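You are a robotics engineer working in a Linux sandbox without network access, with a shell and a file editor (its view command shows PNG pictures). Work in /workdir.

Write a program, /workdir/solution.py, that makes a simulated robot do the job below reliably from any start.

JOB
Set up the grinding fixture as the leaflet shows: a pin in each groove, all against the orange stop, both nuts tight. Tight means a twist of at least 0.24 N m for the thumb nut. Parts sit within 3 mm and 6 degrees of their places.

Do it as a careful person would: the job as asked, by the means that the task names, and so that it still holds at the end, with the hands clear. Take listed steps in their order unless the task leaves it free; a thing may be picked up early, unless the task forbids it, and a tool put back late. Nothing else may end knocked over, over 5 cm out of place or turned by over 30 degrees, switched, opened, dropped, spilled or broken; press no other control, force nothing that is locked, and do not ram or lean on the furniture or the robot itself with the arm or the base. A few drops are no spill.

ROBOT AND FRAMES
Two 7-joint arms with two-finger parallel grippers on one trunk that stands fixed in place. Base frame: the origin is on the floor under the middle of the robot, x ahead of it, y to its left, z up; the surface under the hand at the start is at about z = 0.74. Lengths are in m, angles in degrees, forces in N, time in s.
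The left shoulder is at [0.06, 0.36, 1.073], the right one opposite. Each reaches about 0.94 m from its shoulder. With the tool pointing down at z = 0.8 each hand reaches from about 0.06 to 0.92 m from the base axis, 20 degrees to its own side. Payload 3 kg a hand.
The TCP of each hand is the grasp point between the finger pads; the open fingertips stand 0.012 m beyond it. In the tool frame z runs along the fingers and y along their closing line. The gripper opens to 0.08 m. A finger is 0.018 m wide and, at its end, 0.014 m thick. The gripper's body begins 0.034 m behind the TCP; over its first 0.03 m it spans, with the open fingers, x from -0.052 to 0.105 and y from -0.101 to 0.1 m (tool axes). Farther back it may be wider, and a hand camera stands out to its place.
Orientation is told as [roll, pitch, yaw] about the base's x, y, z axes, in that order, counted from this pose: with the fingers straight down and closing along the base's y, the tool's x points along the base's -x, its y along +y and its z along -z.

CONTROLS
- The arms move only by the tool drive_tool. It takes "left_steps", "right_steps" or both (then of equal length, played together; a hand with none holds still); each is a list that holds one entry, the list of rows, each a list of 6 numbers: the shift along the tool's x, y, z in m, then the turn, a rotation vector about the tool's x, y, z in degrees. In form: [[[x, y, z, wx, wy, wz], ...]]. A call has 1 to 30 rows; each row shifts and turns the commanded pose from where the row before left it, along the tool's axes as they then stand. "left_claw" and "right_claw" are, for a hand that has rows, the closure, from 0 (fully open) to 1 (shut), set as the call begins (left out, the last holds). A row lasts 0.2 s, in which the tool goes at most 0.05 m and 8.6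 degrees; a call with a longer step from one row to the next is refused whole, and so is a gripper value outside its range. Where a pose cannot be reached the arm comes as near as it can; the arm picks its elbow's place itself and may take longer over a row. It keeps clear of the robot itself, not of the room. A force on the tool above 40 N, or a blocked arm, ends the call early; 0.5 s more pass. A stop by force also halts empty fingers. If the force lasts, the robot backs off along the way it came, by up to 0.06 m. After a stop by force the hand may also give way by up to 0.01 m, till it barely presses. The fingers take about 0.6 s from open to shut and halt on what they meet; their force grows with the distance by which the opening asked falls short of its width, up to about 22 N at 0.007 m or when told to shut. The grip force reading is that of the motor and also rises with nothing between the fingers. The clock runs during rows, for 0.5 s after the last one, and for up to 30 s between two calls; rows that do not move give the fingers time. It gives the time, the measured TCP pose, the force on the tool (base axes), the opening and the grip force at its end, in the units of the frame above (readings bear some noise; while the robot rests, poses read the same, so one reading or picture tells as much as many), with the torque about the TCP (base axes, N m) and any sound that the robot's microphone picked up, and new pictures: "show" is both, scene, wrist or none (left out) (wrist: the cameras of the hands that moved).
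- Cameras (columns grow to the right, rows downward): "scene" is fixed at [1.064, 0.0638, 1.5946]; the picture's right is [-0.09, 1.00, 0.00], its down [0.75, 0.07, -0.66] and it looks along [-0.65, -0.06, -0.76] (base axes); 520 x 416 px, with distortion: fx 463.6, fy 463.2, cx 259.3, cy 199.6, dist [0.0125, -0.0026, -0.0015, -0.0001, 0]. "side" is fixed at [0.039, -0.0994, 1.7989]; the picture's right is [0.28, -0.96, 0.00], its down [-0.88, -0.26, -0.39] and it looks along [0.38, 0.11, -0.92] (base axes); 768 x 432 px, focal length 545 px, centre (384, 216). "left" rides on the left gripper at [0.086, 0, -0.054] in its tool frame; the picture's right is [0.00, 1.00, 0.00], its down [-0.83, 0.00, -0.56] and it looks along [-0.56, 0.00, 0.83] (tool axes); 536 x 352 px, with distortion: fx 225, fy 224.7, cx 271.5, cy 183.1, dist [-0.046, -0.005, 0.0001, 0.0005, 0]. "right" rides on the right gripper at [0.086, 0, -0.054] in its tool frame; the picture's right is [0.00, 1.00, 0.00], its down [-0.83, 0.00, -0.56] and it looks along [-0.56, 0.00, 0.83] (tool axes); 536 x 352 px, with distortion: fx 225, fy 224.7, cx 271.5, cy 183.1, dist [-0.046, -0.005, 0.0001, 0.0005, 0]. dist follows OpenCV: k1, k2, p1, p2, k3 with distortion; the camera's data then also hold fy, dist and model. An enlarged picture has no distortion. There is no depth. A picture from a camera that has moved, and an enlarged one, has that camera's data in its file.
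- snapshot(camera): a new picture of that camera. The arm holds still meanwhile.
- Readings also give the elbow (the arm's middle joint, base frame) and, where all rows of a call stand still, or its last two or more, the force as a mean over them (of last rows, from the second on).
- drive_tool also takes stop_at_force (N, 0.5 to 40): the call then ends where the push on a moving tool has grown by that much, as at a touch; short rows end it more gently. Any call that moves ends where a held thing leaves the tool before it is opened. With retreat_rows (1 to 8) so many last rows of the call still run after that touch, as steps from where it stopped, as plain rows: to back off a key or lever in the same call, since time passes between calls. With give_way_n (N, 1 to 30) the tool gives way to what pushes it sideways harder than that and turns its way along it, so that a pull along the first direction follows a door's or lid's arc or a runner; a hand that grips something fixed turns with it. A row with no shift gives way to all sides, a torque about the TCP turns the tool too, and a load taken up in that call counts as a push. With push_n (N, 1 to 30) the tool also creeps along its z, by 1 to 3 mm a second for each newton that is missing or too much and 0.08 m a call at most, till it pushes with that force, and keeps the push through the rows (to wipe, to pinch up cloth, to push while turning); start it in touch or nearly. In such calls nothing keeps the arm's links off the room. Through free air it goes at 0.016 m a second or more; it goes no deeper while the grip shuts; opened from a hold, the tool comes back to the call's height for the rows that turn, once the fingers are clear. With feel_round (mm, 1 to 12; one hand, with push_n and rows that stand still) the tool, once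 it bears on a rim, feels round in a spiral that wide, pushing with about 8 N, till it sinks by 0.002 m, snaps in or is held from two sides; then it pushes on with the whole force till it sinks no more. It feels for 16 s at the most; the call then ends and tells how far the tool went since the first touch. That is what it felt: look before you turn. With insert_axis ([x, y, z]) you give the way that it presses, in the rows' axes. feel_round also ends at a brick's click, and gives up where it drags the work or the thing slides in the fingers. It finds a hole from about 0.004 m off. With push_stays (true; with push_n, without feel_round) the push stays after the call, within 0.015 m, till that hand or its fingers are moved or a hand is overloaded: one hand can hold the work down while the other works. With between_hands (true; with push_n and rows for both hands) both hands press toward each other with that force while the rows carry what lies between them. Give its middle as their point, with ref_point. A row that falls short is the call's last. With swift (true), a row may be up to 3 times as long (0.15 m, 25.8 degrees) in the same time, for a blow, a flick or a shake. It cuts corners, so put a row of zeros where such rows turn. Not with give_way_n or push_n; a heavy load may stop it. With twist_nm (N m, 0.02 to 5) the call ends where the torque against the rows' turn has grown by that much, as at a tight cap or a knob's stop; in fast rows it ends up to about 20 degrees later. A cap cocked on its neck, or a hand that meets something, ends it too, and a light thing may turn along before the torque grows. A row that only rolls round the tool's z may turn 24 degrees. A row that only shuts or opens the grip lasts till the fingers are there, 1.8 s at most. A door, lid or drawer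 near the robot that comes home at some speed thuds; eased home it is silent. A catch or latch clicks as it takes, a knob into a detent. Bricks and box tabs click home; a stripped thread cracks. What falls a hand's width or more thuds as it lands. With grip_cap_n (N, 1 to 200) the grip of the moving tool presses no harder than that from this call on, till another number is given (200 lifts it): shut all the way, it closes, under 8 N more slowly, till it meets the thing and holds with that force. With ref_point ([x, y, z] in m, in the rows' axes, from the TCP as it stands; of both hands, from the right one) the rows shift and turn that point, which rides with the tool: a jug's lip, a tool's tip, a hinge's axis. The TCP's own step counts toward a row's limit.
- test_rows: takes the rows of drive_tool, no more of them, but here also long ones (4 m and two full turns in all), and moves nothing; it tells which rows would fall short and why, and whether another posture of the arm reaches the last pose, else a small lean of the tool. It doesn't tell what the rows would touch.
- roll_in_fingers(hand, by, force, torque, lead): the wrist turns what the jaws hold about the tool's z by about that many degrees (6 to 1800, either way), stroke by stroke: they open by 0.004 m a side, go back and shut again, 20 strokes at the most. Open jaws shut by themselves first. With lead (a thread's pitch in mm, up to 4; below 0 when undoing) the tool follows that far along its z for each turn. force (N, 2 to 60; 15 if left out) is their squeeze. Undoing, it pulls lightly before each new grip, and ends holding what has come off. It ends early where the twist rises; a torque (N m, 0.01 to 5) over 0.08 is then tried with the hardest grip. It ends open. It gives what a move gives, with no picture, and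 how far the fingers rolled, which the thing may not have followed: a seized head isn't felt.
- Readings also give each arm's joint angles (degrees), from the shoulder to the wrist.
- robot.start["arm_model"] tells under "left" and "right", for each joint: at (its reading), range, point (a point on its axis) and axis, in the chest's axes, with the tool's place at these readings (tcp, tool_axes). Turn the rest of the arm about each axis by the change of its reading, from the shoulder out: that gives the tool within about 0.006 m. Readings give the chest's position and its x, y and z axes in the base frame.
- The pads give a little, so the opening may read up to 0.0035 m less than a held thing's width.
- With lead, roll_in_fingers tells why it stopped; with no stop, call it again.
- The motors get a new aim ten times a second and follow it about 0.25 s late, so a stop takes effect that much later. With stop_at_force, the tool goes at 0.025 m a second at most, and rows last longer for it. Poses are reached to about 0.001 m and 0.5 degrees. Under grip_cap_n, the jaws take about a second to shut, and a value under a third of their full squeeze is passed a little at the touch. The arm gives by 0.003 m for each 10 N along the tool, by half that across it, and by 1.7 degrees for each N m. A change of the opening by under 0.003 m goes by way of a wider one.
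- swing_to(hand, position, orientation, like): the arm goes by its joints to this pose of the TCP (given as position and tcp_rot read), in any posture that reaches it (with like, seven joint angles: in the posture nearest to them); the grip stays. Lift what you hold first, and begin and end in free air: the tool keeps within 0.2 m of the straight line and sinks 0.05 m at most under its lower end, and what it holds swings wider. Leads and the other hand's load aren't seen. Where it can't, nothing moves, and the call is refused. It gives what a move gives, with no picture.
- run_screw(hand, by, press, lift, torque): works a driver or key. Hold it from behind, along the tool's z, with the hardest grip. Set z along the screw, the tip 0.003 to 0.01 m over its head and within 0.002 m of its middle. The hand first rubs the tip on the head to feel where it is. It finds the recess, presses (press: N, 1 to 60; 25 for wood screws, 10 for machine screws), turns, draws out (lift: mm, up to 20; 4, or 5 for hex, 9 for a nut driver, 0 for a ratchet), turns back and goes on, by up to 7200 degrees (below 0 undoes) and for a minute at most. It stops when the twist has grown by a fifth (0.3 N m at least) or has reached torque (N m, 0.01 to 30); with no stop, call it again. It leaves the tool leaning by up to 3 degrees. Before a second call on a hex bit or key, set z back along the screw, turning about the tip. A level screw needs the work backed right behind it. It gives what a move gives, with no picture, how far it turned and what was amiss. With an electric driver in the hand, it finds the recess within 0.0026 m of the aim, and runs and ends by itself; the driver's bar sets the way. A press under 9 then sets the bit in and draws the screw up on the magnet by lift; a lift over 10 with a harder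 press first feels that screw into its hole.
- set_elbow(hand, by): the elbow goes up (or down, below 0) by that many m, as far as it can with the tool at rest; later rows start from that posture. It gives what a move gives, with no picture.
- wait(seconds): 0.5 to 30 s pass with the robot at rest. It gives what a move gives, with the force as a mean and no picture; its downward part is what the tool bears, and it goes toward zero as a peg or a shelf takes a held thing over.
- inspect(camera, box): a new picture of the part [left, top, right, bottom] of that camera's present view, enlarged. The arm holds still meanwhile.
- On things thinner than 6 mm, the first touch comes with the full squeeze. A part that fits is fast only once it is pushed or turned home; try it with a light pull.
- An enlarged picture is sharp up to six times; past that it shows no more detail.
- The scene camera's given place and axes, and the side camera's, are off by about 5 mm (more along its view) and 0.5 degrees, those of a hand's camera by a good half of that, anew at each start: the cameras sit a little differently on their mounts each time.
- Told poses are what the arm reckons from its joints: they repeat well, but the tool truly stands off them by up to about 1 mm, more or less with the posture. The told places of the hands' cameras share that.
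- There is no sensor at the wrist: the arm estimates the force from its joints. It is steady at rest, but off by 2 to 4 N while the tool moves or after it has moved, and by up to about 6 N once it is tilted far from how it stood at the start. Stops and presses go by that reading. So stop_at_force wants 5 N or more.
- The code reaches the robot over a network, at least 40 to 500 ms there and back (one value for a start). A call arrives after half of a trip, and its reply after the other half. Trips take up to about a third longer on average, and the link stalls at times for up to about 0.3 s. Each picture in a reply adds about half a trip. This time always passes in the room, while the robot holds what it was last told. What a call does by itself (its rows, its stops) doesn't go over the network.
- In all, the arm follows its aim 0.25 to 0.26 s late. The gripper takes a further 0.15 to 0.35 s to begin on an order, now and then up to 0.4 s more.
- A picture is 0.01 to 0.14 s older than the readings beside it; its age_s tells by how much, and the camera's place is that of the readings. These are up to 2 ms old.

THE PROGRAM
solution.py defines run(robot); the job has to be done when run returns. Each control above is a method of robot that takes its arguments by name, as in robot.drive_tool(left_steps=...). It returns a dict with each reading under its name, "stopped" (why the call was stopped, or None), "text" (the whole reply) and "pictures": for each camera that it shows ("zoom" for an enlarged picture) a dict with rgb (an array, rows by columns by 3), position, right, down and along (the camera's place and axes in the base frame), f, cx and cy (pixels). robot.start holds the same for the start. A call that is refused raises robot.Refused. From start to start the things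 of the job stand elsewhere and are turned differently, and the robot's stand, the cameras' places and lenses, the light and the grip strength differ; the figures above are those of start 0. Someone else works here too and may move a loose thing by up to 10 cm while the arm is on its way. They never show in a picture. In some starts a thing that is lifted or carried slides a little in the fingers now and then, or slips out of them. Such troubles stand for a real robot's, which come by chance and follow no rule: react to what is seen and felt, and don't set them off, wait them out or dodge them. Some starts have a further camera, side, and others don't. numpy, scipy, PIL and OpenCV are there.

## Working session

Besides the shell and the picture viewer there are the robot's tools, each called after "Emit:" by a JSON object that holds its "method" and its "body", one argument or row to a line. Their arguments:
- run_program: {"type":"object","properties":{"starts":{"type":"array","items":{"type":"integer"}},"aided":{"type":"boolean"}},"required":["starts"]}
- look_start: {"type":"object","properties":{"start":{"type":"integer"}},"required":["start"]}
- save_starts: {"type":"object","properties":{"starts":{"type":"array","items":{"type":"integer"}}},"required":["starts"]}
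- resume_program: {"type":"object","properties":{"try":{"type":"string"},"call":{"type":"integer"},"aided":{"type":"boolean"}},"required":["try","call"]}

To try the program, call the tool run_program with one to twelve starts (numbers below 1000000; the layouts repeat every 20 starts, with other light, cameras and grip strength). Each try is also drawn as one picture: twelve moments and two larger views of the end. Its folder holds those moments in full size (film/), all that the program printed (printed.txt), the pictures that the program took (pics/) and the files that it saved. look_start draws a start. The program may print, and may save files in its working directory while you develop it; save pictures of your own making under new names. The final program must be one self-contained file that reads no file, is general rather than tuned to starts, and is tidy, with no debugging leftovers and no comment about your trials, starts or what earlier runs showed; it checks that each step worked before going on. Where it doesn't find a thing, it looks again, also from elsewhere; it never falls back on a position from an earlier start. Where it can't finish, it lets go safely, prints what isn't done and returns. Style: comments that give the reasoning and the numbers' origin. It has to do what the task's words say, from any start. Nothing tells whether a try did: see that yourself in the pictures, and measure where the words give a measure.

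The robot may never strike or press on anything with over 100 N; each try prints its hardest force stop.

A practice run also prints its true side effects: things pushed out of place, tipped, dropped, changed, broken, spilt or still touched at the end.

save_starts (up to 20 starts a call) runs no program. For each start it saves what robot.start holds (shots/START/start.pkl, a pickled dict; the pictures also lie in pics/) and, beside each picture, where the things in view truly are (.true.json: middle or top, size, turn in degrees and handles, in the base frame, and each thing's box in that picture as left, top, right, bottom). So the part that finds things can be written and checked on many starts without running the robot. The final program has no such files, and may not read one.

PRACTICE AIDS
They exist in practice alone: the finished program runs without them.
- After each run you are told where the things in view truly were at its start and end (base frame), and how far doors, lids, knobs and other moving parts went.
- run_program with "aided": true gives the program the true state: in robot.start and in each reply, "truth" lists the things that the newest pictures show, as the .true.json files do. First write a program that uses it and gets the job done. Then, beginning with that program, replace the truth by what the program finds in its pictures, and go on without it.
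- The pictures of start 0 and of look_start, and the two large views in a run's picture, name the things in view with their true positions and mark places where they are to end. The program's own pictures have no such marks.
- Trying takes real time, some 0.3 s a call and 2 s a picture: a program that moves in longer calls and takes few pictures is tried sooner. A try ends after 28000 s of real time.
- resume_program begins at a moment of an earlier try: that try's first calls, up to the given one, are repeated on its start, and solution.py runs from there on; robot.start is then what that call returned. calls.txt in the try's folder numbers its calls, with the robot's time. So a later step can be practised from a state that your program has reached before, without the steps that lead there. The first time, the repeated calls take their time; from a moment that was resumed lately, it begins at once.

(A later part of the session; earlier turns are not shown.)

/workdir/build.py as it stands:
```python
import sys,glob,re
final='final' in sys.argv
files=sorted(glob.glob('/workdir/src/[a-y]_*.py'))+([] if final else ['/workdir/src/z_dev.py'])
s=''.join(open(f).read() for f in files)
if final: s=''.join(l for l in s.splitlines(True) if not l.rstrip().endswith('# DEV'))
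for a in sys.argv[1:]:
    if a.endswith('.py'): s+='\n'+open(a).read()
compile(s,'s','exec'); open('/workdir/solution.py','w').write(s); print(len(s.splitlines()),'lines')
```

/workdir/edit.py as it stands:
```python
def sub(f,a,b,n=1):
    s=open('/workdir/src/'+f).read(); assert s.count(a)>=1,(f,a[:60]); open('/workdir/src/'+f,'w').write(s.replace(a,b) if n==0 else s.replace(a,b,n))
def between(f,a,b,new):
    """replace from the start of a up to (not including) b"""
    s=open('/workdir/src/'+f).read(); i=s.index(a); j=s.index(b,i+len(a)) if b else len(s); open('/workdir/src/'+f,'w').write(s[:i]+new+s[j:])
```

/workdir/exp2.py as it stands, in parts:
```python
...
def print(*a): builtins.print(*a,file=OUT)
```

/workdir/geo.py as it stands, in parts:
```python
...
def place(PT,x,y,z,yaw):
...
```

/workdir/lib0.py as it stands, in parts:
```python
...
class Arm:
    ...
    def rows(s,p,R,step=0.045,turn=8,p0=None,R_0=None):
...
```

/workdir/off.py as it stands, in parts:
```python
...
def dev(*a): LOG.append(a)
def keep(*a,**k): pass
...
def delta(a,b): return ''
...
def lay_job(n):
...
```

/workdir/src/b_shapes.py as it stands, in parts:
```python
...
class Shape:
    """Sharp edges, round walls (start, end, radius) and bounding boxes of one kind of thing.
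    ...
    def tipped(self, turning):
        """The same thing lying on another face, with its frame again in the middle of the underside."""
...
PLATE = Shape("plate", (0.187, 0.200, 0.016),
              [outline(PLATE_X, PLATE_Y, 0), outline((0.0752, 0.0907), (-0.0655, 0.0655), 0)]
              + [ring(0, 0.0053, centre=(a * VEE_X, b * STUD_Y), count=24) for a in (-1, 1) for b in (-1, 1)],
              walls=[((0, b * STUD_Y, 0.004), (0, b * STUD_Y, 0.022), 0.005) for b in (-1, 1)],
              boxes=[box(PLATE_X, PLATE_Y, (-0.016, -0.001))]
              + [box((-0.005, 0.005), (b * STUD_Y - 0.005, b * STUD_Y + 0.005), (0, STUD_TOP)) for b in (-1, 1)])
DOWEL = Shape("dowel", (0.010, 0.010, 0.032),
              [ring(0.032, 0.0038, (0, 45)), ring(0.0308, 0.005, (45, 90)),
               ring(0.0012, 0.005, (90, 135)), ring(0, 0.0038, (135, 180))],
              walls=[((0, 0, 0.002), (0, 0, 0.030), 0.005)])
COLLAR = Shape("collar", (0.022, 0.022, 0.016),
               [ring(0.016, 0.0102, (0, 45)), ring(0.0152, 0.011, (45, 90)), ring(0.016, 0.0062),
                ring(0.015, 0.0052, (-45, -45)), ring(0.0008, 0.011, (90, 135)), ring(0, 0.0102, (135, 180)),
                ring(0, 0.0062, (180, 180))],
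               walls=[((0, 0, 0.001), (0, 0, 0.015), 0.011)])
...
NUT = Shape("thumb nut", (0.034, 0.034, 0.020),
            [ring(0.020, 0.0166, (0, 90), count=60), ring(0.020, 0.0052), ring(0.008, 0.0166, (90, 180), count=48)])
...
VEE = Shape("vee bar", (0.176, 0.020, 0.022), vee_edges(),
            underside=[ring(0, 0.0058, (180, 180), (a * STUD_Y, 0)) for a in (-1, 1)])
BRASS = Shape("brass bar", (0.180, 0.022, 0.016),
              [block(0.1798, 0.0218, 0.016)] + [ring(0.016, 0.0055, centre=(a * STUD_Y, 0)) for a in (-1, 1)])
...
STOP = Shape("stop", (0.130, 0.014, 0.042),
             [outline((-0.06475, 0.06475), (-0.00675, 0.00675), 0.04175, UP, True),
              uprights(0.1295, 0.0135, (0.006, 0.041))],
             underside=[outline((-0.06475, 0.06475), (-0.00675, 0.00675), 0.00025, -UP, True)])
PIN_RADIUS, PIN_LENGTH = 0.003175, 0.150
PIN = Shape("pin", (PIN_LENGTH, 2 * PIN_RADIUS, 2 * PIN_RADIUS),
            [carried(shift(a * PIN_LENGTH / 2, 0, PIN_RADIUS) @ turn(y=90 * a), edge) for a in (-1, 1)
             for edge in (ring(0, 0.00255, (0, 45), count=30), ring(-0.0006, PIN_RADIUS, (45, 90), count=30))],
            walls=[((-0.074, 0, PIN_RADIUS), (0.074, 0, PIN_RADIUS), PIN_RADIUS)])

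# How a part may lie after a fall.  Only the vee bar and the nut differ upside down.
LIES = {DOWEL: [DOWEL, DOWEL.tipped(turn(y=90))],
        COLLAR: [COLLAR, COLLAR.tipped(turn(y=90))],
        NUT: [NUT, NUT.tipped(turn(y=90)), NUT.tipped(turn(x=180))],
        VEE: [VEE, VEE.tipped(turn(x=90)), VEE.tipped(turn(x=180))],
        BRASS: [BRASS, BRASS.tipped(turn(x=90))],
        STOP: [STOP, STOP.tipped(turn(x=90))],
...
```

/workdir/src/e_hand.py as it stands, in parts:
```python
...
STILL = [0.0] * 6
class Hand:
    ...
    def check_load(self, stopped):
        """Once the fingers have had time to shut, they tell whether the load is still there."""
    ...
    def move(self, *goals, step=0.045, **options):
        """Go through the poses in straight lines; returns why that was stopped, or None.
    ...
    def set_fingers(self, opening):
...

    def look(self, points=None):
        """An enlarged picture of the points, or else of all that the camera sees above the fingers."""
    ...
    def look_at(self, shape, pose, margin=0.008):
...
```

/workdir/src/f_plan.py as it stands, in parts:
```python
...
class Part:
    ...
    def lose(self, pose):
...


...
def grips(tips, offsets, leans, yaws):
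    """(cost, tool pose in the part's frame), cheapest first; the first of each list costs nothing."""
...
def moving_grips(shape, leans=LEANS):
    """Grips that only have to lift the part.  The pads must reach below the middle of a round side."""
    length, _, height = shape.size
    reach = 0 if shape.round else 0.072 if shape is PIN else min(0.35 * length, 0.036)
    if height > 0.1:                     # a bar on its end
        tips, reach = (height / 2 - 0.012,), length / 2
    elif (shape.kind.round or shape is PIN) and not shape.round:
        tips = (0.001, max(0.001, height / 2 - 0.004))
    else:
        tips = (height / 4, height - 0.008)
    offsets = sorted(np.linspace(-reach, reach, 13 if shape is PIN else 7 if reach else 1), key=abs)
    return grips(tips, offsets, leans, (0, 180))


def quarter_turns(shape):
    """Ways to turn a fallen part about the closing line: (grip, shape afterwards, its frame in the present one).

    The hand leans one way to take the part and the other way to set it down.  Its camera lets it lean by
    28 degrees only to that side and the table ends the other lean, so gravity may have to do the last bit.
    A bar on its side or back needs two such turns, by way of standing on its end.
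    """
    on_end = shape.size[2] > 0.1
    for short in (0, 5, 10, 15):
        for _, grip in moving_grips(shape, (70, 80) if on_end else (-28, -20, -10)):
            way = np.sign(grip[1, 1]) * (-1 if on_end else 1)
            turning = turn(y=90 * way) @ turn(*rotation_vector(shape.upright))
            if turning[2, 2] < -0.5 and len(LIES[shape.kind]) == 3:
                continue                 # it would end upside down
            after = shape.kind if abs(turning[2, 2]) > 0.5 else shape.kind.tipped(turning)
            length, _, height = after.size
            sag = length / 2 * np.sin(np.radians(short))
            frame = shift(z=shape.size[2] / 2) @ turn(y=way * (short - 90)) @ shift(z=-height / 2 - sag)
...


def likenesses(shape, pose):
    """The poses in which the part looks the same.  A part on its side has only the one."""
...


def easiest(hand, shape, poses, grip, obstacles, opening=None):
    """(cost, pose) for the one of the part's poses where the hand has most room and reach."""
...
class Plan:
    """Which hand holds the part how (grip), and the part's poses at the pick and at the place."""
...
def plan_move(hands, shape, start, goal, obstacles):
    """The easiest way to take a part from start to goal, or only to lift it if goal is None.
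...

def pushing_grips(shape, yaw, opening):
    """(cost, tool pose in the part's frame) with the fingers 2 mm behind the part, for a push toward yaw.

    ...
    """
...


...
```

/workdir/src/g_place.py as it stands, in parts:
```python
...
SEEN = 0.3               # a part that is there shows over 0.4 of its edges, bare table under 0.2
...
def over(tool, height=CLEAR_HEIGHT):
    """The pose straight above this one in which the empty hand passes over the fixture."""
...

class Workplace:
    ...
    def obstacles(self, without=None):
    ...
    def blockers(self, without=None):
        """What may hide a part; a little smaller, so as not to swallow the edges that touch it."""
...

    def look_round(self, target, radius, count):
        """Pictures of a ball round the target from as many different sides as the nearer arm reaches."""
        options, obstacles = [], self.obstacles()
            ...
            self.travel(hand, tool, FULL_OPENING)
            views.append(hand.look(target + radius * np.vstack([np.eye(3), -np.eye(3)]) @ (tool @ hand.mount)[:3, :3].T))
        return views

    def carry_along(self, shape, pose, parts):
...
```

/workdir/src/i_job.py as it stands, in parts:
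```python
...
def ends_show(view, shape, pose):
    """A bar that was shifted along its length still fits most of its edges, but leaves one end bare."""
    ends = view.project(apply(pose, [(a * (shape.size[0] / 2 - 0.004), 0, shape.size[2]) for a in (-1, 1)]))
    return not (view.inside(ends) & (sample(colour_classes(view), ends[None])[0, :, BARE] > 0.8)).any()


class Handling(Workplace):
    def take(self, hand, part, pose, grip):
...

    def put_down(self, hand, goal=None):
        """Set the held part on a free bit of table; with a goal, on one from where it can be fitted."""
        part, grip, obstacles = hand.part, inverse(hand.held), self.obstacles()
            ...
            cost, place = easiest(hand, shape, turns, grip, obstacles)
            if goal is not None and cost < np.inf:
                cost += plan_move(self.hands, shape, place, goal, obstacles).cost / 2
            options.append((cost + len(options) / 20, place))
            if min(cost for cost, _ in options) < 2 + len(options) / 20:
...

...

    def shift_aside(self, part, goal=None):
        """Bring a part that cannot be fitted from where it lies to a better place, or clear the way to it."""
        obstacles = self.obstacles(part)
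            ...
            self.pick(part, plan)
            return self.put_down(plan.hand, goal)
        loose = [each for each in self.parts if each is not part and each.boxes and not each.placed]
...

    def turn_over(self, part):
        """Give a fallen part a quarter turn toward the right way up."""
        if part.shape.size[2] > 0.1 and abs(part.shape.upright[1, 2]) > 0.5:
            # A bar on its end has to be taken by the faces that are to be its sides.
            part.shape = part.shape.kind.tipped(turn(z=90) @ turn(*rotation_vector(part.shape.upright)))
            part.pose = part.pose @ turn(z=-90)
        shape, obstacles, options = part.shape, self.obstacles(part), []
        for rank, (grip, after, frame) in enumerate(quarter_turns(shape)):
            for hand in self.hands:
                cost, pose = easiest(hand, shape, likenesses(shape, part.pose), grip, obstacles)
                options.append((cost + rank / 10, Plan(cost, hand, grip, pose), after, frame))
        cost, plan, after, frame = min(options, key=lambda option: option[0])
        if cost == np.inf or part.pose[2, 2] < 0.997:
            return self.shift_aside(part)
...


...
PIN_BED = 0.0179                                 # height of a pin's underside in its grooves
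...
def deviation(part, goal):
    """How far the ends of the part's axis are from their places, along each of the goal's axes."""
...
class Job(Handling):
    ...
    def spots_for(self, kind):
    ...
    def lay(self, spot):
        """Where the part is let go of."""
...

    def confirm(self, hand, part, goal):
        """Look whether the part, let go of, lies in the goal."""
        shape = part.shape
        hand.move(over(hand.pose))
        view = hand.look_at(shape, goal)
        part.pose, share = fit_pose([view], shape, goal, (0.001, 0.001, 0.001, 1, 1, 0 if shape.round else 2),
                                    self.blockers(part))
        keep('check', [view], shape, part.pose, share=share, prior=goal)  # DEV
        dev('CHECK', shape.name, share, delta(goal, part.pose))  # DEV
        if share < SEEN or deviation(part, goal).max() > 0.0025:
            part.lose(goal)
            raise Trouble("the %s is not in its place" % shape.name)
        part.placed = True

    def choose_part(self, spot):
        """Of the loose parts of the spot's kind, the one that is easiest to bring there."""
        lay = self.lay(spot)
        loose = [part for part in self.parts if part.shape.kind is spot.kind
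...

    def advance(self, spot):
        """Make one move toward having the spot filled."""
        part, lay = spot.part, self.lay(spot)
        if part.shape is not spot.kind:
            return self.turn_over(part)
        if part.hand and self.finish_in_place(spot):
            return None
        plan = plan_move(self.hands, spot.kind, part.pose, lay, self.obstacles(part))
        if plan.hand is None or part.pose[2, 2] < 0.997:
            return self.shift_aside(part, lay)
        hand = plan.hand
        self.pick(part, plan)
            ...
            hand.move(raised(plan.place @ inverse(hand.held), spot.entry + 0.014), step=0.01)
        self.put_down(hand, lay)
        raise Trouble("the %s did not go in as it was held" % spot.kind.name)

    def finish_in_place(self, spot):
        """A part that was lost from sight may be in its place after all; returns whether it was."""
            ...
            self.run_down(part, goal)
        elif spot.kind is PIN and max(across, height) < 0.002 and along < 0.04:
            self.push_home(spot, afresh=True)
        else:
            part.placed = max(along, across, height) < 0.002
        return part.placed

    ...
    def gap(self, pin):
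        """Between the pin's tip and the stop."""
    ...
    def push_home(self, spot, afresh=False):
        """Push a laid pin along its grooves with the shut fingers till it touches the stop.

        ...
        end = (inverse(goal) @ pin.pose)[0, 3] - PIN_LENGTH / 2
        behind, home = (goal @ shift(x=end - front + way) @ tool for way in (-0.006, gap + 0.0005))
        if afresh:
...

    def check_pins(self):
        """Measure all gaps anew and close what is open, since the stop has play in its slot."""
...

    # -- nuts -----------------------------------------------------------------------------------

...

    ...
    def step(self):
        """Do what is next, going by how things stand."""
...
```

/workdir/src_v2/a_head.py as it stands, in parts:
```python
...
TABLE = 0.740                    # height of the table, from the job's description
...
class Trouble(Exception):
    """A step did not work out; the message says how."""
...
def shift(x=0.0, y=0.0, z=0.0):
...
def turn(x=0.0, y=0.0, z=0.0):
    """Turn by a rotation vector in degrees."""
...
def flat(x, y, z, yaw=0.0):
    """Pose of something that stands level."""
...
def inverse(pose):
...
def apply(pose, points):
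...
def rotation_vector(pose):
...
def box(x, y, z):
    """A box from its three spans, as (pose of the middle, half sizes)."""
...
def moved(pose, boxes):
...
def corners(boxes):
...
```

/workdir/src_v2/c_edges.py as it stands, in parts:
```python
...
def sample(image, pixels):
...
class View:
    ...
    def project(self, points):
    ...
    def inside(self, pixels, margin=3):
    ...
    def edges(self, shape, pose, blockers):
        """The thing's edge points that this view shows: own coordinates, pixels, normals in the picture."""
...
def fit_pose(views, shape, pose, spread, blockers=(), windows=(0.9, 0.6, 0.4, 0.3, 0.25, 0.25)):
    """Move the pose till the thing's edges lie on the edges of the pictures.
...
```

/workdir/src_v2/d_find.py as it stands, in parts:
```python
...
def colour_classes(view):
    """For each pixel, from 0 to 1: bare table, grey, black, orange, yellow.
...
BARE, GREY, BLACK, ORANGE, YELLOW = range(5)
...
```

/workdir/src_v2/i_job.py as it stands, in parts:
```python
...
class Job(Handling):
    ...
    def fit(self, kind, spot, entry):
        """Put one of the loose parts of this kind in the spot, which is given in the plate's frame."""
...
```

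```bash
cd /workdir && cat > e1.py <<'E'
from edit import *
sub('i_job.py','''    """A bar that was shifted along its length still fits most of its edges, but leaves one end bare."""
    ends = view.project(apply(pose, [(a * (shape.size[0] / 2 - 0.004), 0, shape.size[2]) for a in (-1, 1)]))
    return not (view.inside(ends) & (sample(colour_classes(view), ends[None])[0, :, BARE] > 0.8)).any()
''','''    """A bar that was shifted along its length still fits most of its edges, but leaves one end bare."""
    ends = view.project(apply(pose, [(a * (shape.size[0] / 2 - 0.004), 0, shape.size[2]) for a in (-1, 1)]))
    bare = sample(colour_classes(view), ends[None])[0, :, BARE] > 0.8
    glaring = sample(view.rgb, ends[None])[0, :, 0] > 230      # a highlight on brass has lost its colour
    return not (view.inside(ends) & bare & ~glaring).any()
''')
# put_down with onward cost
sub('i_job.py','''    def put_down(self, hand, goal=None):
        """Set the held part on a free bit of table; with a goal, on one from where it can be fitted."""''',
'''    def put_down(self, hand, onward=None):
        """Set the held part on a free bit of table; onward gives the plan for its next move from a place."""''')
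sub('i_job.py','''            if goal is not None and cost < np.inf:
                cost += plan_move(self.hands, shape, place, goal, obstacles).cost / 2
''','''            if onward and cost < np.inf:
                cost += onward(shape, place, obstacles).cost / 2
''')
sub('i_job.py','''    def shift_aside(self, part, goal=None):
        """Bring a part that cannot be fitted from where it lies to a better place, or clear the way to it."""''',
'''    def shift_aside(self, part, onward=None):
        """Bring a part that cannot go on from where it lies to a better place, or clear the way to it."""''')
sub('i_job.py','return self.put_down(plan.hand, goal)','return self.put_down(plan.hand, onward)')
between('i_job.py','    def turn_over(self, part):','\n\n# ----','''    def turn_over(self, part):
        """Give a fallen part a quarter turn toward the right way up."""
        def onward(shape, pose, obstacles):
            return Plan(0) if shape is shape.kind else plan_turn(self.hands, shape, pose, obstacles)[0]

        plan, before, after, frame = plan_turn(self.hands, part.shape, part.pose, self.obstacles(part))
        if plan.hand is None or part.pose[2, 2] < 0.997:
            return self.shift_aside(part, onward)
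        part.shape, part.pose = before, plan.pick
        self.pick(part, plan)
        part.shape, plan.hand.held = after, plan.hand.held @ frame
        self.put_down(plan.hand, onward)
''')
sub('f_plan.py','''def pushing_grips(''','''def plan_turn(hands, shape, pose, obstacles):
    """The easiest quarter turn: (plan of the pick, shape as it is taken, shape and frame afterwards)."""
    if shape.size[2] > 0.1 and abs(shape.upright[1, 2]) > 0.5:
        # A bar on its end has to be taken by the faces that are to be its sides.
        shape, pose = shape.kind.tipped(turn(z=90) @ turn(*rotation_vector(shape.upright))), pose @ turn(z=-90)
    best = Plan(), shape, None, None
    for rank, (grip, after, frame) in enumerate(quarter_turns(shape)):
        for hand in hands if rank / 10 < best[0].cost else ():
            cost, pick = easiest(hand, shape, likenesses(shape, pose), grip, obstacles)
            if cost + rank / 10 < best[0].cost:
                best = Plan(cost + rank / 10, hand, grip, pick), shape, after, frame
    return best


def pushing_grips(''')
sub('f_plan.py','''    if height > 0.1:                     # a bar on its end
        tips, reach = (height / 2 - 0.012,), length / 2
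    elif''','''    if height > 0.1:                     # a bar on its end
        tips, reach = (height - 0.025,), 0
    elif''')
sub('f_plan.py','''    on_end = shape.size[2] > 0.1
    for short in (0, 5, 10, 15):
        for _, grip in moving_grips(shape, (70, 80) if on_end else (-28, -20, -10)):
''','''    on_end = shape.size[2] > 0.1
    options = grips((shape.size[2] / 2 - 0.012,), np.array([0, -1, 1, -2, 2]) * 0.004, (70, 80), (0, 180)) \\
        if on_end else moving_grips(shape, (-28, -20, -10))
    for short in (0, 5, 10, 15):
        for _, grip in options:
''')
# confirm
between('i_job.py','    def confirm(self','    def choose_part','''    def confirm(self, hand, part, goal):
        """Look whether the part, let go of, lies in the goal.  One view tells little about heights."""
        shape = part.shape
        hand.move(over(hand.pose))
        if shape is PIN:                 # the shut fingers would hide it
            hand.set_fingers(0.05)
        view = hand.look_at(shape, goal)
        spread = (0.001, 0.001, 0.001, 1, 1, 0) if shape.round else (0.001, 0.001, 0.0002, 1, 0, 0.3)
        part.pose, share = fit_pose([view], shape, goal, spread, self.blockers(part))
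        keep('check', [view], shape, part.pose, share=share, prior=goal)  # DEV
        dev('CHECK', shape.name, share, delta(goal, part.pose))  # DEV
        if share < SEEN or deviation(part, goal).max() > 0.003:
            part.lose(goal)
            raise Trouble("the %s is not in its place" % shape.name)
        part.placed = True

''')
sub('i_job.py','''        part, lay = spot.part, self.lay(spot)
        if part.shape is not spot.kind:
            return self.turn_over(part)
        if part.hand and self.finish_in_place(spot):
            return None
        plan = plan_move(self.hands, spot.kind, part.pose, lay, self.obstacles(part))
        if plan.hand is None or part.pose[2, 2] < 0.997:
            return self.shift_aside(part, lay)
''','''        def fitting(shape, pose, obstacles):
            return plan_move(self.hands, shape, pose, self.lay(spot), obstacles)

        part = spot.part
        if part.shape is not spot.kind:
            return self.turn_over(part)
        if part.hand and self.finish_in_place(spot):
            return None
        plan = fitting(part.shape, part.pose, self.obstacles(part))
        if plan.hand is None or part.pose[2, 2] < 0.997:
            return self.shift_aside(part, fitting)
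''')
sub('i_job.py','self.put_down(hand, lay)','self.put_down(hand, fitting)')
sub('i_job.py','''        elif spot.kind is PIN and max(across, height) < 0.002 and along < 0.04:
            self.push_home(spot, afresh=True)
        else:
            part.placed = max(along, across, height) < 0.002
''','''        elif spot.kind is PIN and across < 0.004 and height < 0.006 and along < 0.04:
            # That near to the middle of its grooves, a pin can only lie in them.
            part.pose = goal @ shift(x=(inverse(goal) @ part.pose)[0, 3])
            self.push_home(spot, afresh=True)
        else:
            part.placed = max(along, across, height) < 0.0025
''')
between('i_job.py','    def check_pins(self):','    # -- nuts','''    def measure_gaps(self):
        """Measure the stop and the pins' tips, in close-ups of one half of the stop each."""
        stop, plate = self.spots_for(STOP)[0].part, self.fixed[PLATE]
        halves = [corners(moved(plate, [box((0.06, 0.09), (0, y), (PIN_BED, 0.03))])) for y in (-0.066, 0.066)]
        views = self.look_round(apply(plate, (0.06, 0, PIN_BED)), 0.075, 3, halves)
        stop.pose, share = fit_pose(views, STOP, stop.pose, (0.001, 0.001, 0.0003, 3, 0.3, 0.5), self.blockers(stop))
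        keep('pins', views, STOP, stop.pose, share=share, pins=[self.goal(s) for s in self.spots_for(PIN)], plate_pose=self.fixed[PLATE])  # DEV
        dev('STOP', share, delta(self.goal(self.spots_for(STOP)[0]), stop.pose))  # DEV
        for spot in self.spots_for(PIN):
            goal, others = self.goal(spot), self.blockers(spot.part)
            spot.part.pose, share = max((fit_pose(views, PIN_TIP, goal @ shift(x=x), (0.001, 0.0003, 0.0002, 0, 0, 0), others)
                                         for x in np.arange(-0.012, 0.003, 0.001)), key=lambda fit: fit[1])
            dev('GAP', share, self.gap(spot.part) * 1e3, delta(goal, spot.part.pose))  # DEV
            if share < SEEN:
                spot.part.lose(goal)
                raise Trouble("a pin's tip is not near the stop")

    def check_pins(self):
        """Close the gaps that are open: the stop has play in its slot, so a later pin may move it.

        A gap under 1.2 mm is within the error of measuring and the arm's least step.
        """
        for allowed in (0.0012, 0.0015, 0.0025):
            self.measure_gaps()
            short = [spot for spot in self.spots_for(PIN) if self.gap(spot.part) > allowed]
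            if not short:
                return
            for spot in short:
                self.push_home(spot, afresh=True)
        raise Trouble("a pin does not stay against the stop")

''')
sub('i_job.py','''for way in (-0.006, gap + 0.0005))''','''for way in (-0.006, gap + (0 if afresh else 0.0005)))''')
sub('b_shapes.py','''
# How a part may lie''','''PIN_TIP = Shape("pin", PIN.size, [PIN.edges[PIN.edges[:, 0] > 0]],
                walls=[((0.066, 0, PIN_RADIUS), (0.074, 0, PIN_RADIUS), PIN_RADIUS)])

# How a part may lie''')
sub('g_place.py','''    def look_round(self, target, radius, count):
        """Pictures of a ball round the target from as many different sides as the nearer arm reaches."""''',
'''    def look_round(self, target, radius, count, details=()):
        """Pictures of a ball round the target from as many different sides as the nearer arm reaches.

        details are sets of points, of which close-ups are taken as well.
        """''')
sub('g_place.py','''(tool @ hand.mount)[:3, :3].T))
        return views''','''(tool @ hand.mount)[:3, :3].T))
            views += [hand.look(points) for points in details]
        return views''')
E
python3 e1.py && cat > x_drop.py <<'E'
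import random as _r
_call = Hand.call
DROP = {'rng': None, 'plan': {}, 'seen': set(), 'armed': False}
_travel = Workplace.travel
def travel(self, hand, goal, opening=None, alone=True):
    p = hand.part
    if p is not None and id(p) not in DROP['seen']:
        DROP['seen'].add(id(p)); k = p.shape.kind
        n = DROP.setdefault(k, 0); DROP[k] = n + 1
        DROP['armed'] = n in DROP['plan'].get(k, ())
    return _travel(self, hand, goal, opening, alone)
Workplace.travel = travel
def call(self, rows, opening=None, **options):
    if DROP['armed'] and self.part and options.get('stop_at_force') == 15:
        DROP['armed'] = False; n = max(2, int(len(rows) * DROP['rng'].uniform(0.1, 0.9)))
        _call(self, rows[:n], opening, **options)
        part, self.part = self.part, None
        _call(self, [STILL], part.shape.size[1] + 0.005); _call(self, [STILL] * 3); _call(self, [STILL], 0)
        dev('FORCED', part.shape.name, n, len(rows), (self.pose @ self.held)[:3, 3] * 1e3)
        self.part = part; self.check_load('left the tool')
        return _call(self, rows[n:], opening, **options)
    return _call(self, rows, opening, **options)
Hand.call = call
normal_run = real_run
def real_run(robot):
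    rng = DROP['rng'] = _r.Random(int(robot.start['pictures']['left']['rgb'].sum()))
    total = {DOWEL: 4, VEE: 2, STOP: 1, PIN: 6, BRASS: 1, COLLAR: 2, NUT: 2}
    for k in rng.sample(list(total), 3): DROP['plan'][k] = (rng.randrange(total[k]),)
    dev('DROPS', {k.name: v for k, v in DROP['plan'].items()})
    normal_run(robot)
E
python3 build.py && cat > t22.py <<'E'
from off import *
import time
j=lay_job(4)
for kind in (VEE,STOP,BRASS,DOWEL,COLLAR,NUT):
    for shape in LIES[kind][1:]:
        out=[]
        for xy,yaw in (((.655,-.126),0),((.655,-.126),90),((.5,-.2),45)):
            t=time.time(); ob=[o for o in j.obstacles() if np.linalg.norm(o[0][:2,3]-xy)>.12]
            p,b,a,f=plan_turn(j.hands,shape,flat(*xy,TABLE,yaw),ob); r=[round(p.cost,1)]
            if a is not None and a is not kind:
                r+=[round(plan_turn(j.hands,a,flat(*xy,TABLE,y),ob)[0].cost,1) for y in (0,90)]+[round(plan_move(j.hands,a,flat(*xy,TABLE,0),None,ob).cost,1)]
            out.append((r,round(time.time()-t,1)))
        print(kind.name,LIES[kind].index(shape),out)
E
python3 t22.py | sed 's/np.float64//g'
```

```text
2043 lines
vee bar 1 [([(0.2), (1.2), inf, (0.2)], 0.1), ([(0.1), (1.2), inf, (0.2)], 0.1), ([(0.0), (0.8), (0.1), (0.2)], 0.1)]
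vee bar 2 [([(0.2), (0.3), (1.2), (0.2)], 0.1), ([(0.1), (0.3), (1.2), (0.2)], 0.1), ([(0.0), (0.3), (0.8), (0.2)], 0.1)]
stop 1 [([(0.2), (2.3), (1.2), (0.2)], 0.1), ([(0.1), (2.3), (1.2), (0.2)], 0.1), ([(0.0), (0.9), (1.2), (0.2)], 0.1)]
brass bar 1 [([(0.2), (0.6), (0.3), (0.2)], 0.1), ([(0.1), (0.6), (0.3), (0.2)], 0.1), ([(0.0), (0.0), (0.2), (0.2)], 0.1)]
dowel 1 [([(2.5)], 0.1), ([(2.5)], 0.1), ([(2.4)], 0.1)]
collar 1 [([(0.5)], 0.1), ([(0.4)], 0.1), ([(0.3)], 0.1)]
thumb nut 1 [([(0.4)], 0.0), ([(0.5)], 0.0), ([(2.7)], 0.0)]
thumb nut 2 [([(0.2), (0.3), (0.2), (0.2)], 0.2), ([(0.2), (0.3), (0.2), (0.2)], 0.2), ([(0.2), (0.3), (0.2), (0.2)], 0.1)]
```

```bash
cd /workdir && python3 build.py x_drop.py
```

```text
2074 lines
```

Emit:
{"method": "run_program", "body": {
  "starts": [10,16,3,7,9,17,0,12]
}}

```text
start 10: the program ran to its end; ended at 1071 s after 380 calls; force stops 0; side effects: pf dowel1 on the floor; picture: runs/023_start10/film.png
truly, at the start (base frame, m): steel dowel middle [0.469, 0.156, 0.756], turned 60.0 degrees; steel dowel middle [0.396, 0.38, 0.756], turned -160.0 degrees; steel dowel middle [0.687, 0.3, 0.756], turned 122.0 degrees; steel dowel middle [0.518, 0.399, 0.756], turned 20.0 degrees; grooved vee bar middle [0.653, -0.319, 0.751], turned -87.0 degrees; grooved vee bar middle [0.731, -0.261, 0.751], turned -94.0 degrees; orange end stop middle [0.453, -0.23, 0.761], turned -149.0 degrees; pin blank middle [0.573, 0.313, 0.767], turned -92.0 degrees; pin blank middle [0.578, 0.285, 0.767], turned -92.0 degrees; pin blank middle [0.574, 0.257, 0.767], turned -92.0 degrees; pin blank middle [0.57, 0.229, 0.767], turned -92.0 degrees; pin blank middle [0.574, 0.201, 0.767], turned -92.0 degrees;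 pin blank middle [0.57, 0.173, 0.767], turned -92.0 degrees; brass clamp bar middle [0.556, -0.226, 0.748], turned -89.0 degrees; spacer collar middle [0.425, 0.148, 0.748], turned 150.0 degrees; spacer collar middle [0.617, -0.128, 0.748], turned -50.0 degrees
truly, at the end (base frame, m): steel dowel middle [0.618, -0.051, 0.76], turned 79.0 degrees; steel dowel middle [0.229, 0.183, 0.005], turned 12.0 degrees; steel dowel middle [0.618, 0.101, 0.76], turned 132.0 degrees; steel dowel middle [0.542, -0.051, 0.76], turned -55.0 degrees; grooved vee bar middle [0.653, -0.319, 0.751], turned -87.0 degrees; grooved vee bar middle [0.731, -0.261, 0.751], turned -94.0 degrees; orange end stop middle [0.453, -0.23, 0.761], turned -149.0 degrees; pin blank middle [0.573, 0.314, 0.767], turned -92.0 degrees; pin blank middle [0.578, 0.286, 0.767], turned -92.0 degrees; pin blank middle [0.574, 0.258, 0.767], turned -92.0 degrees; pin blank middle [0.577, 0.375, 0.743], turned -90.0 degrees; pin blank middle [0.38, 0.121, 0.743], turned -179.0 degrees; pin blank middle [0.704, 0.302, 0.743], turned -180.0 degrees; brass clamp bar middle [0.556, -0.226, 0.748], turned -89.0 degrees; spacer collar middle [0.439, 0.136, 0.748], turned 150.0 degrees; spacer collar middle [0.617, -0.128, 0.748], turned -50.0 degrees
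Setback: the dowel slipped out of the fingers.
Setback: the dowel slipped out of the fingers.
Setback: no hand can get at the dowel.
Setback: no hand can get at the dowel.
Setback: the dowel is not where it was.
Setback: the dowel is not where it was.
Setback: the dowel is not where it was.
Setback: the collar slipped out of the fingers.
Setback: no hand can get at the dowel.
Setback: the dowel is not where it was.
Setback: the dowel is not where it was.
Not done: these are not fitted: dowel, vee bar, vee bar, stop, pin, pin, pin, pin, pin, pin, brass bar, collar, collar, thumb nut, thumb nut.
Not done: the nuts are not tight.

start 16: the program ran to its end; ended at 1803 s after 651 calls; force stops 0; side effects: none; picture: runs/023_start16/film.png
truly, at the start (base frame, m): steel dowel middle [0.715, 0.066, 0.756], turned -30.0 degrees; steel dowel middle [0.541, 0.052, 0.756], turned -8.0 degrees; steel dowel middle [0.481, -0.044, 0.756], turned -106.0 degrees; steel dowel middle [0.548, -0.224, 0.756], turned 61.0 degrees; grooved vee bar middle [0.628, -0.452, 0.751], turned -84.0 degrees; grooved vee bar middle [0.863, -0.35, 0.751], turned 1.0 degrees; orange end stop middle [0.553, -0.339, 0.761], turned -87.0 degrees; pin blank middle [0.714, 0.273, 0.767], turned -94.0 degrees; pin blank middle [0.718, 0.245, 0.767], turned -94.0 degrees; pin blank middle [0.713, 0.217, 0.767], turned -94.0 degrees; pin blank middle [0.708, 0.189, 0.767], turned -94.0 degrees; pin blank middle [0.712, 0.161, 0.767], turned -94.0 degrees; pin blank middle [0.707, 0.133, 0.767], turned -94.0 degrees; brass clamp bar middle [0.697, -0.338, 0.748], turned -85.0 degrees; spacer collar middle [0.552, 0.009, 0.748], turned -78.0 degrees; spacer collar middle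 [0.485, -0.2, 0.748], turned -171.0 degrees
truly, at the end (base frame, m): steel dowel middle [0.642, 0.001, 0.76], turned 155.0 degrees; steel dowel middle [0.718, 0.001, 0.76], turned 137.0 degrees; steel dowel middle [0.642, -0.151, 0.76], turned -72.0 degrees; steel dowel middle [0.718, -0.151, 0.76], turned -50.0 degrees; grooved vee bar middle [0.718, -0.075, 0.767], turned -90.0 degrees; grooved vee bar middle [0.642, -0.075, 0.767], turned 90.0 degrees; orange end stop middle [0.763, -0.075, 0.765], turned -90.0 degrees; pin blank middle [0.681, -0.13, 0.777], turned -90.0 degrees; pin blank middle [0.681, -0.108, 0.777], turned 90.0 degrees; pin blank middle [0.681, -0.086, 0.777], turned -90.0 degrees; pin blank middle [0.681, -0.042, 0.777], turned 90.0 degrees; pin blank middle [0.681, -0.02, 0.777], turned -90.0 degrees; pin blank middle [0.681, -0.064, 0.777], turned -90.0 degrees; brass clamp bar middle [0.68, -0.075, 0.788], turned -90.0 degrees; spacer collar middle [0.679, 0.001, 0.804], turned -108.0 degrees; spacer collar middle [0.679, -0.152, 0.804], turned -171.0 degrees
Setback: the vee bar slipped out of the fingers.
Setback: the pin slipped out of the fingers.
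Setback: the thumb nut slipped out of the fingers.
The fixture is set up.

start 3: the program ran to its end; ended at 3177 s after 1144 calls; force stops 0; side effects: none; picture: runs/023_start3/film.png
truly, at the start (base frame, m): steel dowel middle [0.422, 0.105, 0.756], turned 43.0 degrees; steel dowel middle [0.588, 0.416, 0.756], turned -177.0 degrees; steel dowel middle [0.47, 0.111, 0.756], turned 71.0 degrees; steel dowel middle [0.467, 0.04, 0.756], turned -108.0 degrees; grooved vee bar middle [0.452, -0.342, 0.751], turned 76.0 degrees; grooved vee bar middle [0.791, -0.322, 0.751], turned 4.0 degrees; orange end stop middle [0.645, -0.255, 0.761], turned 91.0 degrees; pin blank middle [0.591, 0.29, 0.767], turned -97.0 degrees; pin blank middle [0.593, 0.261, 0.767], turned -97.0 degrees; pin blank middle [0.587, 0.234, 0.767], turned -97.0 degrees; pin blank middle [0.58, 0.206, 0.767], turned -97.0 degrees; pin blank middle [0.583, 0.178, 0.767], turned -97.0 degrees; pin blank middle [0.576, 0.151, 0.767], turned -97.0 degrees; brass clamp bar middle [0.569, -0.335, 0.748], turned -108.0 degrees; spacer collar middle [0.685, -0.176, 0.748], turned -101.0 degrees; spacer collar middle [0.385, -0.2, 0.748], turned 10.0 degrees
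truly, at the end (base frame, m): steel dowel middle [0.542, -0.101, 0.76], turned 9.0 degrees; steel dowel middle [0.542, 0.051, 0.76], turned 103.0 degrees; steel dowel middle [0.618, -0.101, 0.76], turned 27.0 degrees; steel dowel middle [0.618, 0.051, 0.76], turned -68.0 degrees; grooved vee bar middle [0.619, -0.025, 0.767], turned 90.0 degrees; grooved vee bar middle [0.542, -0.025, 0.767], turned 90.0 degrees; orange end stop middle [0.664, -0.026, 0.765], turned 90.0 degrees; pin blank middle [0.581, -0.08, 0.777], turned -90.0 degrees; pin blank middle [0.581, -0.014, 0.777], turned 90.0 degrees; pin blank middle [0.581, -0.036, 0.777], turned 90.0 degrees; pin blank middle [0.581, 0.03, 0.777], turned -90.0 degrees; pin blank middle [0.581, 0.008, 0.777], turned -90.0 degrees; pin blank middle [0.581, -0.058, 0.777], turned 90.0 degrees; brass clamp bar middle [0.58, -0.025, 0.788], turned -90.0 degrees; spacer collar middle [0.58, 0.051, 0.804], turned -79.0 degrees; spacer collar middle [0.579, -0.101, 0.804], turned 30.0 degrees
Setback: the pin did not go in as it was held.
Setback: the pin did not go in as it was held.
Setback: the pin is not where it was.
Setback: the pin slipped out of the fingers.
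Setback: the fingers missed the pin.
Setback: the fingers missed the pin.
Setback: the fingers missed the pin.
Setback: the fingers missed the pin.
Setback: the fingers missed the pin.
Setback: the fingers missed the pin.
Setback: the pin did not go in as it was held.
Setback: the pin did not go in as it was held.
Setback: the collar slipped out of the fingers.
Setback: the thumb nut slipped out of the fingers.
The fixture is set up.

start 7: the program ran to its end; ended at 1178 s after 468 calls; force stops 0; side effects: none; picture: runs/023_start7/film.png
truly, at the start (base frame, m): steel dowel middle [0.749, 0.11, 0.756], turned 105.0 degrees; steel dowel middle [0.607, 0.073, 0.756], turned 139.0 degrees; steel dowel middle [0.649, 0.392, 0.756], turned 31.0 degrees; steel dowel middle [0.653, 0.112, 0.756], turned 82.0 degrees; grooved vee bar middle [0.774, -0.275, 0.751], turned 95.0 degrees; grooved vee bar middle [0.892, -0.37, 0.751], turned -57.0 degrees; orange end stop middle [0.582, -0.352, 0.761], turned -159.0 degrees; pin blank middle [0.763, 0.316, 0.767], turned -90.0 degrees; pin blank middle [0.769, 0.288, 0.767], turned -90.0 degrees; pin blank middle [0.766, 0.26, 0.767], turned -90.0 degrees; pin blank middle [0.763, 0.232, 0.767], turned -90.0 degrees; pin blank middle [0.77, 0.204, 0.767], turned -90.0 degrees; pin blank middle [0.767, 0.176, 0.767], turned -90.0 degrees; brass clamp bar middle [0.703, -0.247, 0.748], turned -93.0 degrees; spacer collar middle [0.828, -0.264, 0.748], turned -85.0 degrees; spacer collar middle [0.56, -0.149, 0.748], turned 144.0 degrees
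truly, at the end (base frame, m): steel dowel middle [0.768, -0.101, 0.76], turned 11.0 degrees; steel dowel middle [0.692, 0.051, 0.76], turned -64.0 degrees; steel dowel middle [0.692, -0.101, 0.76], turned 9.0 degrees; grooved vee bar middle [0.768, -0.026, 0.767], turned 90.0 degrees; grooved vee bar middle [0.693, -0.025, 0.767], turned 90.0 degrees; orange end stop middle [0.632, 0.348, 0.805], turned -180.0 degrees; pin blank middle [0.763, 0.316, 0.767], turned -90.0 degrees; pin blank middle [0.769, 0.288, 0.767], turned -90.0 degrees; pin blank middle [0.766, 0.26, 0.767], turned -90.0 degrees; pin blank middle [0.763, 0.232, 0.767], turned -90.0 degrees; pin blank middle [0.77, 0.204, 0.767], turned -90.0 degrees; pin blank middle [0.767, 0.176, 0.767], turned -90.0 degrees; brass clamp bar middle [0.703, -0.247, 0.748], turned -93.0 degrees; spacer collar middle [0.828, -0.264, 0.748], turned -85.0 degrees; spacer collar middle [0.56, -0.149, 0.748], turned 144.0 degrees; thumb nut middle [0.549, -0.032, 0.75], turned 134.0 degrees
Setback: the dowel slipped out of the fingers.
Setback: the vee bar slipped out of the fingers.
Setback: the vee bar is not where it was.
Setback: the stop slipped out of the fingers.
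Setback: the stop slipped out of the fingers.
Setback: the left hand did not get there (out of reach).
Setback: the left hand did not get there (out of reach).
Setback: the left hand did not get there (out of reach).
Setback: the left hand did not get there (out of reach).
Setback: the left hand did not get there (out of reach).
Setback: the left hand did not get there (out of reach).
Setback: the left hand did not get there (out of reach).
Setback: the left hand did not get there (out of reach).
Setback: the left hand did not get there (out of reach).
Setback: the left hand did not get there (out of reach).
Setback: the left hand did not get there (out of reach).
Setback: the left hand did not get there (out of reach).
Setback: the left hand did not get there (out of reach).
Setback: the left hand did not get there (out of reach).
Setback: the left hand did not get there (out of reach).
Setback: the left hand did not get there (out of reach).
Setback: the left hand did not get there (out of reach).
Setback: the left hand did not get there (out of reach).
Setback: the left hand did not get there (out of reach).
Setback: the left hand did not get there (out of reach).
Could not withdraw the left hand: the left hand did not get there (out of reach).
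Not done: these are not fitted: stop, pin, pin, pin, pin, pin, pin, brass bar, collar, collar, thumb nut, thumb nut.
Not done: the nuts are not tight.

start 9: the program ran to its end; ended at 1808 s after 686 calls; force stops 0; side effects: none; picture: runs/023_start9/film.png
truly, at the start (base frame, m): steel dowel middle [0.55, 0.342, 0.756], turned 110.0 degrees; steel dowel middle [0.557, 0.19, 0.756], turned -48.0 degrees; steel dowel middle [0.759, 0.272, 0.756], turned 62.0 degrees; steel dowel middle [0.488, 0.093, 0.756], turned -85.0 degrees; grooved vee bar middle [0.607, -0.225, 0.751], turned -98.0 degrees; grooved vee bar middle [0.727, -0.337, 0.751], turned -35.0 degrees; orange end stop middle [0.536, -0.17, 0.761], turned -112.0 degrees; pin blank middle [0.656, 0.354, 0.767], turned -90.0 degrees; pin blank middle [0.661, 0.326, 0.767], turned -90.0 degrees; pin blank middle [0.658, 0.298, 0.767], turned -90.0 degrees; pin blank middle [0.655, 0.27, 0.767], turned -90.0 degrees; pin blank middle [0.661, 0.242, 0.767], turned -90.0 degrees; pin blank middle [0.658, 0.214, 0.767], turned -90.0 degrees; brass clamp bar middle [0.78, 0.005, 0.748], turned 85.0 degrees; spacer collar middle [0.489, -0.041, 0.748], turned -77.0 degrees; spacer collar middle [0.496, -0.273, 0.748], turned 173.0 degrees
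truly, at the end (base frame, m): steel dowel middle [0.592, -0.051, 0.76], turned 33.0 degrees; steel dowel middle [0.667, 0.101, 0.76], turned 36.0 degrees; steel dowel middle [0.592, 0.101, 0.76], turned 77.0 degrees; steel dowel middle [0.668, -0.051, 0.76], turned 100.0 degrees; grooved vee bar middle [0.592, 0.025, 0.767], turned -90.0 degrees; grooved vee bar middle [0.668, 0.025, 0.767], turned -90.0 degrees; orange end stop middle [0.713, 0.025, 0.765], turned -90.0 degrees; pin blank middle [0.631, -0.008, 0.777], turned -90.0 degrees; pin blank middle [0.631, 0.08, 0.777], turned -90.0 degrees; pin blank middle [0.63, 0.058, 0.777], turned -90.0 degrees; pin blank middle [0.631, 0.014, 0.777], turned -90.0 degrees; pin blank middle [0.631, 0.036, 0.777], turned 90.0 degrees; pin blank middle [0.631, -0.03, 0.777], turned -90.0 degrees; brass clamp bar middle [0.63, 0.026, 0.788], turned 90.0 degrees; spacer collar middle [0.629, -0.051, 0.804], turned -22.0 degrees; spacer collar middle [0.63, 0.1, 0.804], turned -158.0 degrees
Setback: the dowel slipped out of the fingers.
Setback: the vee bar slipped out of the fingers.
Setback: the collar slipped out of the fingers.
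The fixture is set up.

start 17: the program ran to its end; ended at 1835 s after 675 calls; force stops 0; side effects: none; picture: runs/023_start17/film.png
truly, at the start (base frame, m): steel dowel middle [0.386, 0.028, 0.756], turned -82.0 degrees; steel dowel middle [0.661, 0.357, 0.756], turned -106.0 degrees; steel dowel middle [0.382, -0.003, 0.756], turned -37.0 degrees; steel dowel middle [0.319, 0.21, 0.756], turned 90.0 degrees; grooved vee bar middle [0.677, -0.127, 0.751], turned -81.0 degrees; grooved vee bar middle [0.648, -0.425, 0.751], turned -83.0 degrees; orange end stop middle [0.438, -0.163, 0.761], turned -6.0 degrees; pin blank middle [0.53, 0.276, 0.767], turned -69.0 degrees; pin blank middle [0.546, 0.252, 0.767], turned -69.0 degrees; pin blank middle [0.553, 0.225, 0.767], turned -69.0 degrees; pin blank middle [0.56, 0.198, 0.767], turned -69.0 degrees; pin blank middle [0.576, 0.174, 0.767], turned -69.0 degrees; pin blank middle [0.583, 0.147, 0.767], turned -69.0 degrees; brass clamp bar middle [0.464, -0.284, 0.748], turned -102.0 degrees; spacer collar middle [0.577, -0.228, 0.748], turned 75.0 degrees; spacer collar middle [0.335, -0.223, 0.748], turned -3.0 degrees
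truly, at the end (base frame, m): steel dowel middle [0.569, 0.052, 0.76], turned -34.0 degrees; steel dowel middle [0.493, 0.052, 0.76], turned -169.0 degrees; steel dowel middle [0.568, -0.1, 0.76], turned -82.0 degrees; steel dowel middle [0.492, -0.1, 0.76], turned 26.0 degrees; grooved vee bar middle [0.493, -0.023, 0.767], turned -90.0 degrees; grooved vee bar middle [0.569, -0.024, 0.767], turned -90.0 degrees; orange end stop middle [0.614, -0.025, 0.765], turned 90.0 degrees; pin blank middle [0.532, -0.013, 0.777], turned -90.0 degrees; pin blank middle [0.532, -0.035, 0.777], turned 90.0 degrees; pin blank middle [0.532, 0.031, 0.777], turned 90.0 degrees; pin blank middle [0.532, 0.009, 0.777], turned -90.0 degrees; pin blank middle [0.531, -0.057, 0.777], turned 90.0 degrees; pin blank middle [0.532, -0.079, 0.777], turned 90.0 degrees; brass clamp bar middle [0.531, -0.025, 0.788], turned -90.0 degrees; spacer collar middle [0.53, -0.1, 0.804], turned 103.0 degrees; spacer collar middle [0.531, 0.052, 0.804], turned 16.0 degrees
Setback: the brass bar slipped out of the fingers.
Setback: the collar slipped out of the fingers.
Setback: the thumb nut slipped out of the fingers.
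The fixture is set up.

start 0: the program ran to its end; ended at 1859 s after 690 calls; force stops 0; side effects: none; picture: runs/023_start0/film.png
truly, at the start (base frame, m): steel dowel middle [0.313, 0.123, 0.756], turned 120.0 degrees; steel dowel middle [0.614, 0.42, 0.756], turned 34.0 degrees; steel dowel middle [0.633, 0.166, 0.756], turned 76.0 degrees; steel dowel middle [0.413, 0.089, 0.756], turned -173.0 degrees; grooved vee bar middle [0.499, -0.352, 0.751], turned -63.0 degrees; grooved vee bar middle [0.321, -0.194, 0.751], turned 81.0 degrees; orange end stop middle [0.42, -0.174, 0.761], turned -133.0 degrees; pin blank middle [0.542, 0.351, 0.767], turned -108.0 degrees; pin blank middle [0.539, 0.322, 0.767], turned -108.0 degrees; pin blank middle [0.527, 0.297, 0.767], turned -108.0 degrees; pin blank middle [0.516, 0.271, 0.767], turned -108.0 degrees; pin blank middle [0.512, 0.243, 0.767], turned -108.0 degrees; pin blank middle [0.501, 0.217, 0.767], turned -108.0 degrees; brass clamp bar middle [0.628, -0.225, 0.748], turned -51.0 degrees; spacer collar middle [0.517, -0.176, 0.748], turned 136.0 degrees; spacer collar middle [0.335, -0.057, 0.748], turned -3.0 degrees
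truly, at the end (base frame, m): steel dowel middle [0.492, -0.05, 0.76], turned 79.0 degrees; steel dowel middle [0.492, 0.101, 0.76], turned -46.0 degrees; steel dowel middle [0.568, 0.101, 0.76], turned 121.0 degrees; steel dowel middle [0.568, -0.051, 0.76], turned 122.0 degrees; grooved vee bar middle [0.568, 0.025, 0.767], turned -90.0 degrees; grooved vee bar middle [0.492, 0.025, 0.767], turned 90.0 degrees; orange end stop middle [0.613, 0.025, 0.765], turned -90.0 degrees; pin blank middle [0.531, -0.03, 0.777], turned -90.0 degrees; pin blank middle [0.531, 0.036, 0.777], turned 90.0 degrees; pin blank middle [0.531, 0.014, 0.777], turned -90.0 degrees; pin blank middle [0.531, 0.058, 0.777], turned -90.0 degrees; pin blank middle [0.531, 0.08, 0.777], turned -90.0 degrees; pin blank middle [0.531, -0.008, 0.777], turned -90.0 degrees; brass clamp bar middle [0.53, 0.026, 0.788], turned -90.0 degrees; spacer collar middle [0.529, -0.05, 0.804], turned 152.0 degrees; spacer collar middle [0.529, 0.101, 0.803], turned -9.0 degrees
Setback: the dowel slipped out of the fingers.
Setback: the brass bar slipped out of the fingers.
Setback: the collar slipped out of the fingers.
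Setback: the thumb nut slipped out of the fingers.
The fixture is set up.

start 12: the program ran to its end; ended at 2047 s after 810 calls; force stops 0; side effects: none; picture: runs/023_start12/film.png
truly, at the start (base frame, m): steel dowel middle [0.485, 0.073, 0.756], turned -84.0 degrees; steel dowel middle [0.535, 0.236, 0.756], turned 35.0 degrees; steel dowel middle [0.519, 0.176, 0.756], turned 154.0 degrees; steel dowel middle [0.44, 0.006, 0.756], turned 19.0 degrees; grooved vee bar middle [0.611, -0.329, 0.751], turned -92.0 degrees; grooved vee bar middle [0.736, -0.382, 0.751], turned -35.0 degrees; orange end stop middle [0.462, -0.411, 0.761], turned 73.0 degrees; pin blank middle [0.64, 0.262, 0.767], turned -85.0 degrees; pin blank middle [0.648, 0.234, 0.767], turned -85.0 degrees; pin blank middle [0.647, 0.206, 0.767], turned -85.0 degrees; pin blank middle [0.647, 0.178, 0.767], turned -85.0 degrees; pin blank middle [0.655, 0.151, 0.767], turned -85.0 degrees; pin blank middle [0.655, 0.123, 0.767], turned -85.0 degrees; brass clamp bar middle [0.566, -0.341, 0.748], turned -89.0 degrees; spacer collar middle [0.533, -0.217, 0.748], turned 151.0 degrees; spacer collar middle [0.381, -0.135, 0.748], turned 84.0 degrees
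truly, at the end (base frame, m): steel dowel middle [0.618, 0.001, 0.76], turned 7.0 degrees; steel dowel middle [0.542, 0.001, 0.76], turned -21.0 degrees; steel dowel middle [0.542, -0.151, 0.76], turned 106.0 degrees; steel dowel middle [0.618, -0.151, 0.76], turned -19.0 degrees; grooved vee bar middle [0.618, -0.075, 0.767], turned -90.0 degrees; grooved vee bar middle [0.542, -0.075, 0.767], turned 90.0 degrees; orange end stop middle [0.664, -0.076, 0.765], turned 90.0 degrees; pin blank middle [0.581, -0.064, 0.777], turned -90.0 degrees; pin blank middle [0.581, -0.086, 0.777], turned 90.0 degrees; pin blank middle [0.581, -0.02, 0.777], turned -90.0 degrees; pin blank middle [0.581, -0.042, 0.777], turned -90.0 degrees; pin blank middle [0.581, -0.108, 0.777], turned 90.0 degrees; pin blank middle [0.581, -0.13, 0.777], turned 90.0 degrees; brass clamp bar middle [0.58, -0.076, 0.788], turned -90.0 degrees; spacer collar middle [0.579, -0.151, 0.804], turned 121.0 degrees; spacer collar middle [0.58, 0.001, 0.804], turned 94.0 degrees
Setback: the vee bar slipped out of the fingers.
Setback: the pin slipped out of the fingers.
Setback: the pin is not in its place.
Setback: the collar slipped out of the fingers.
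The fixture is set up.
```

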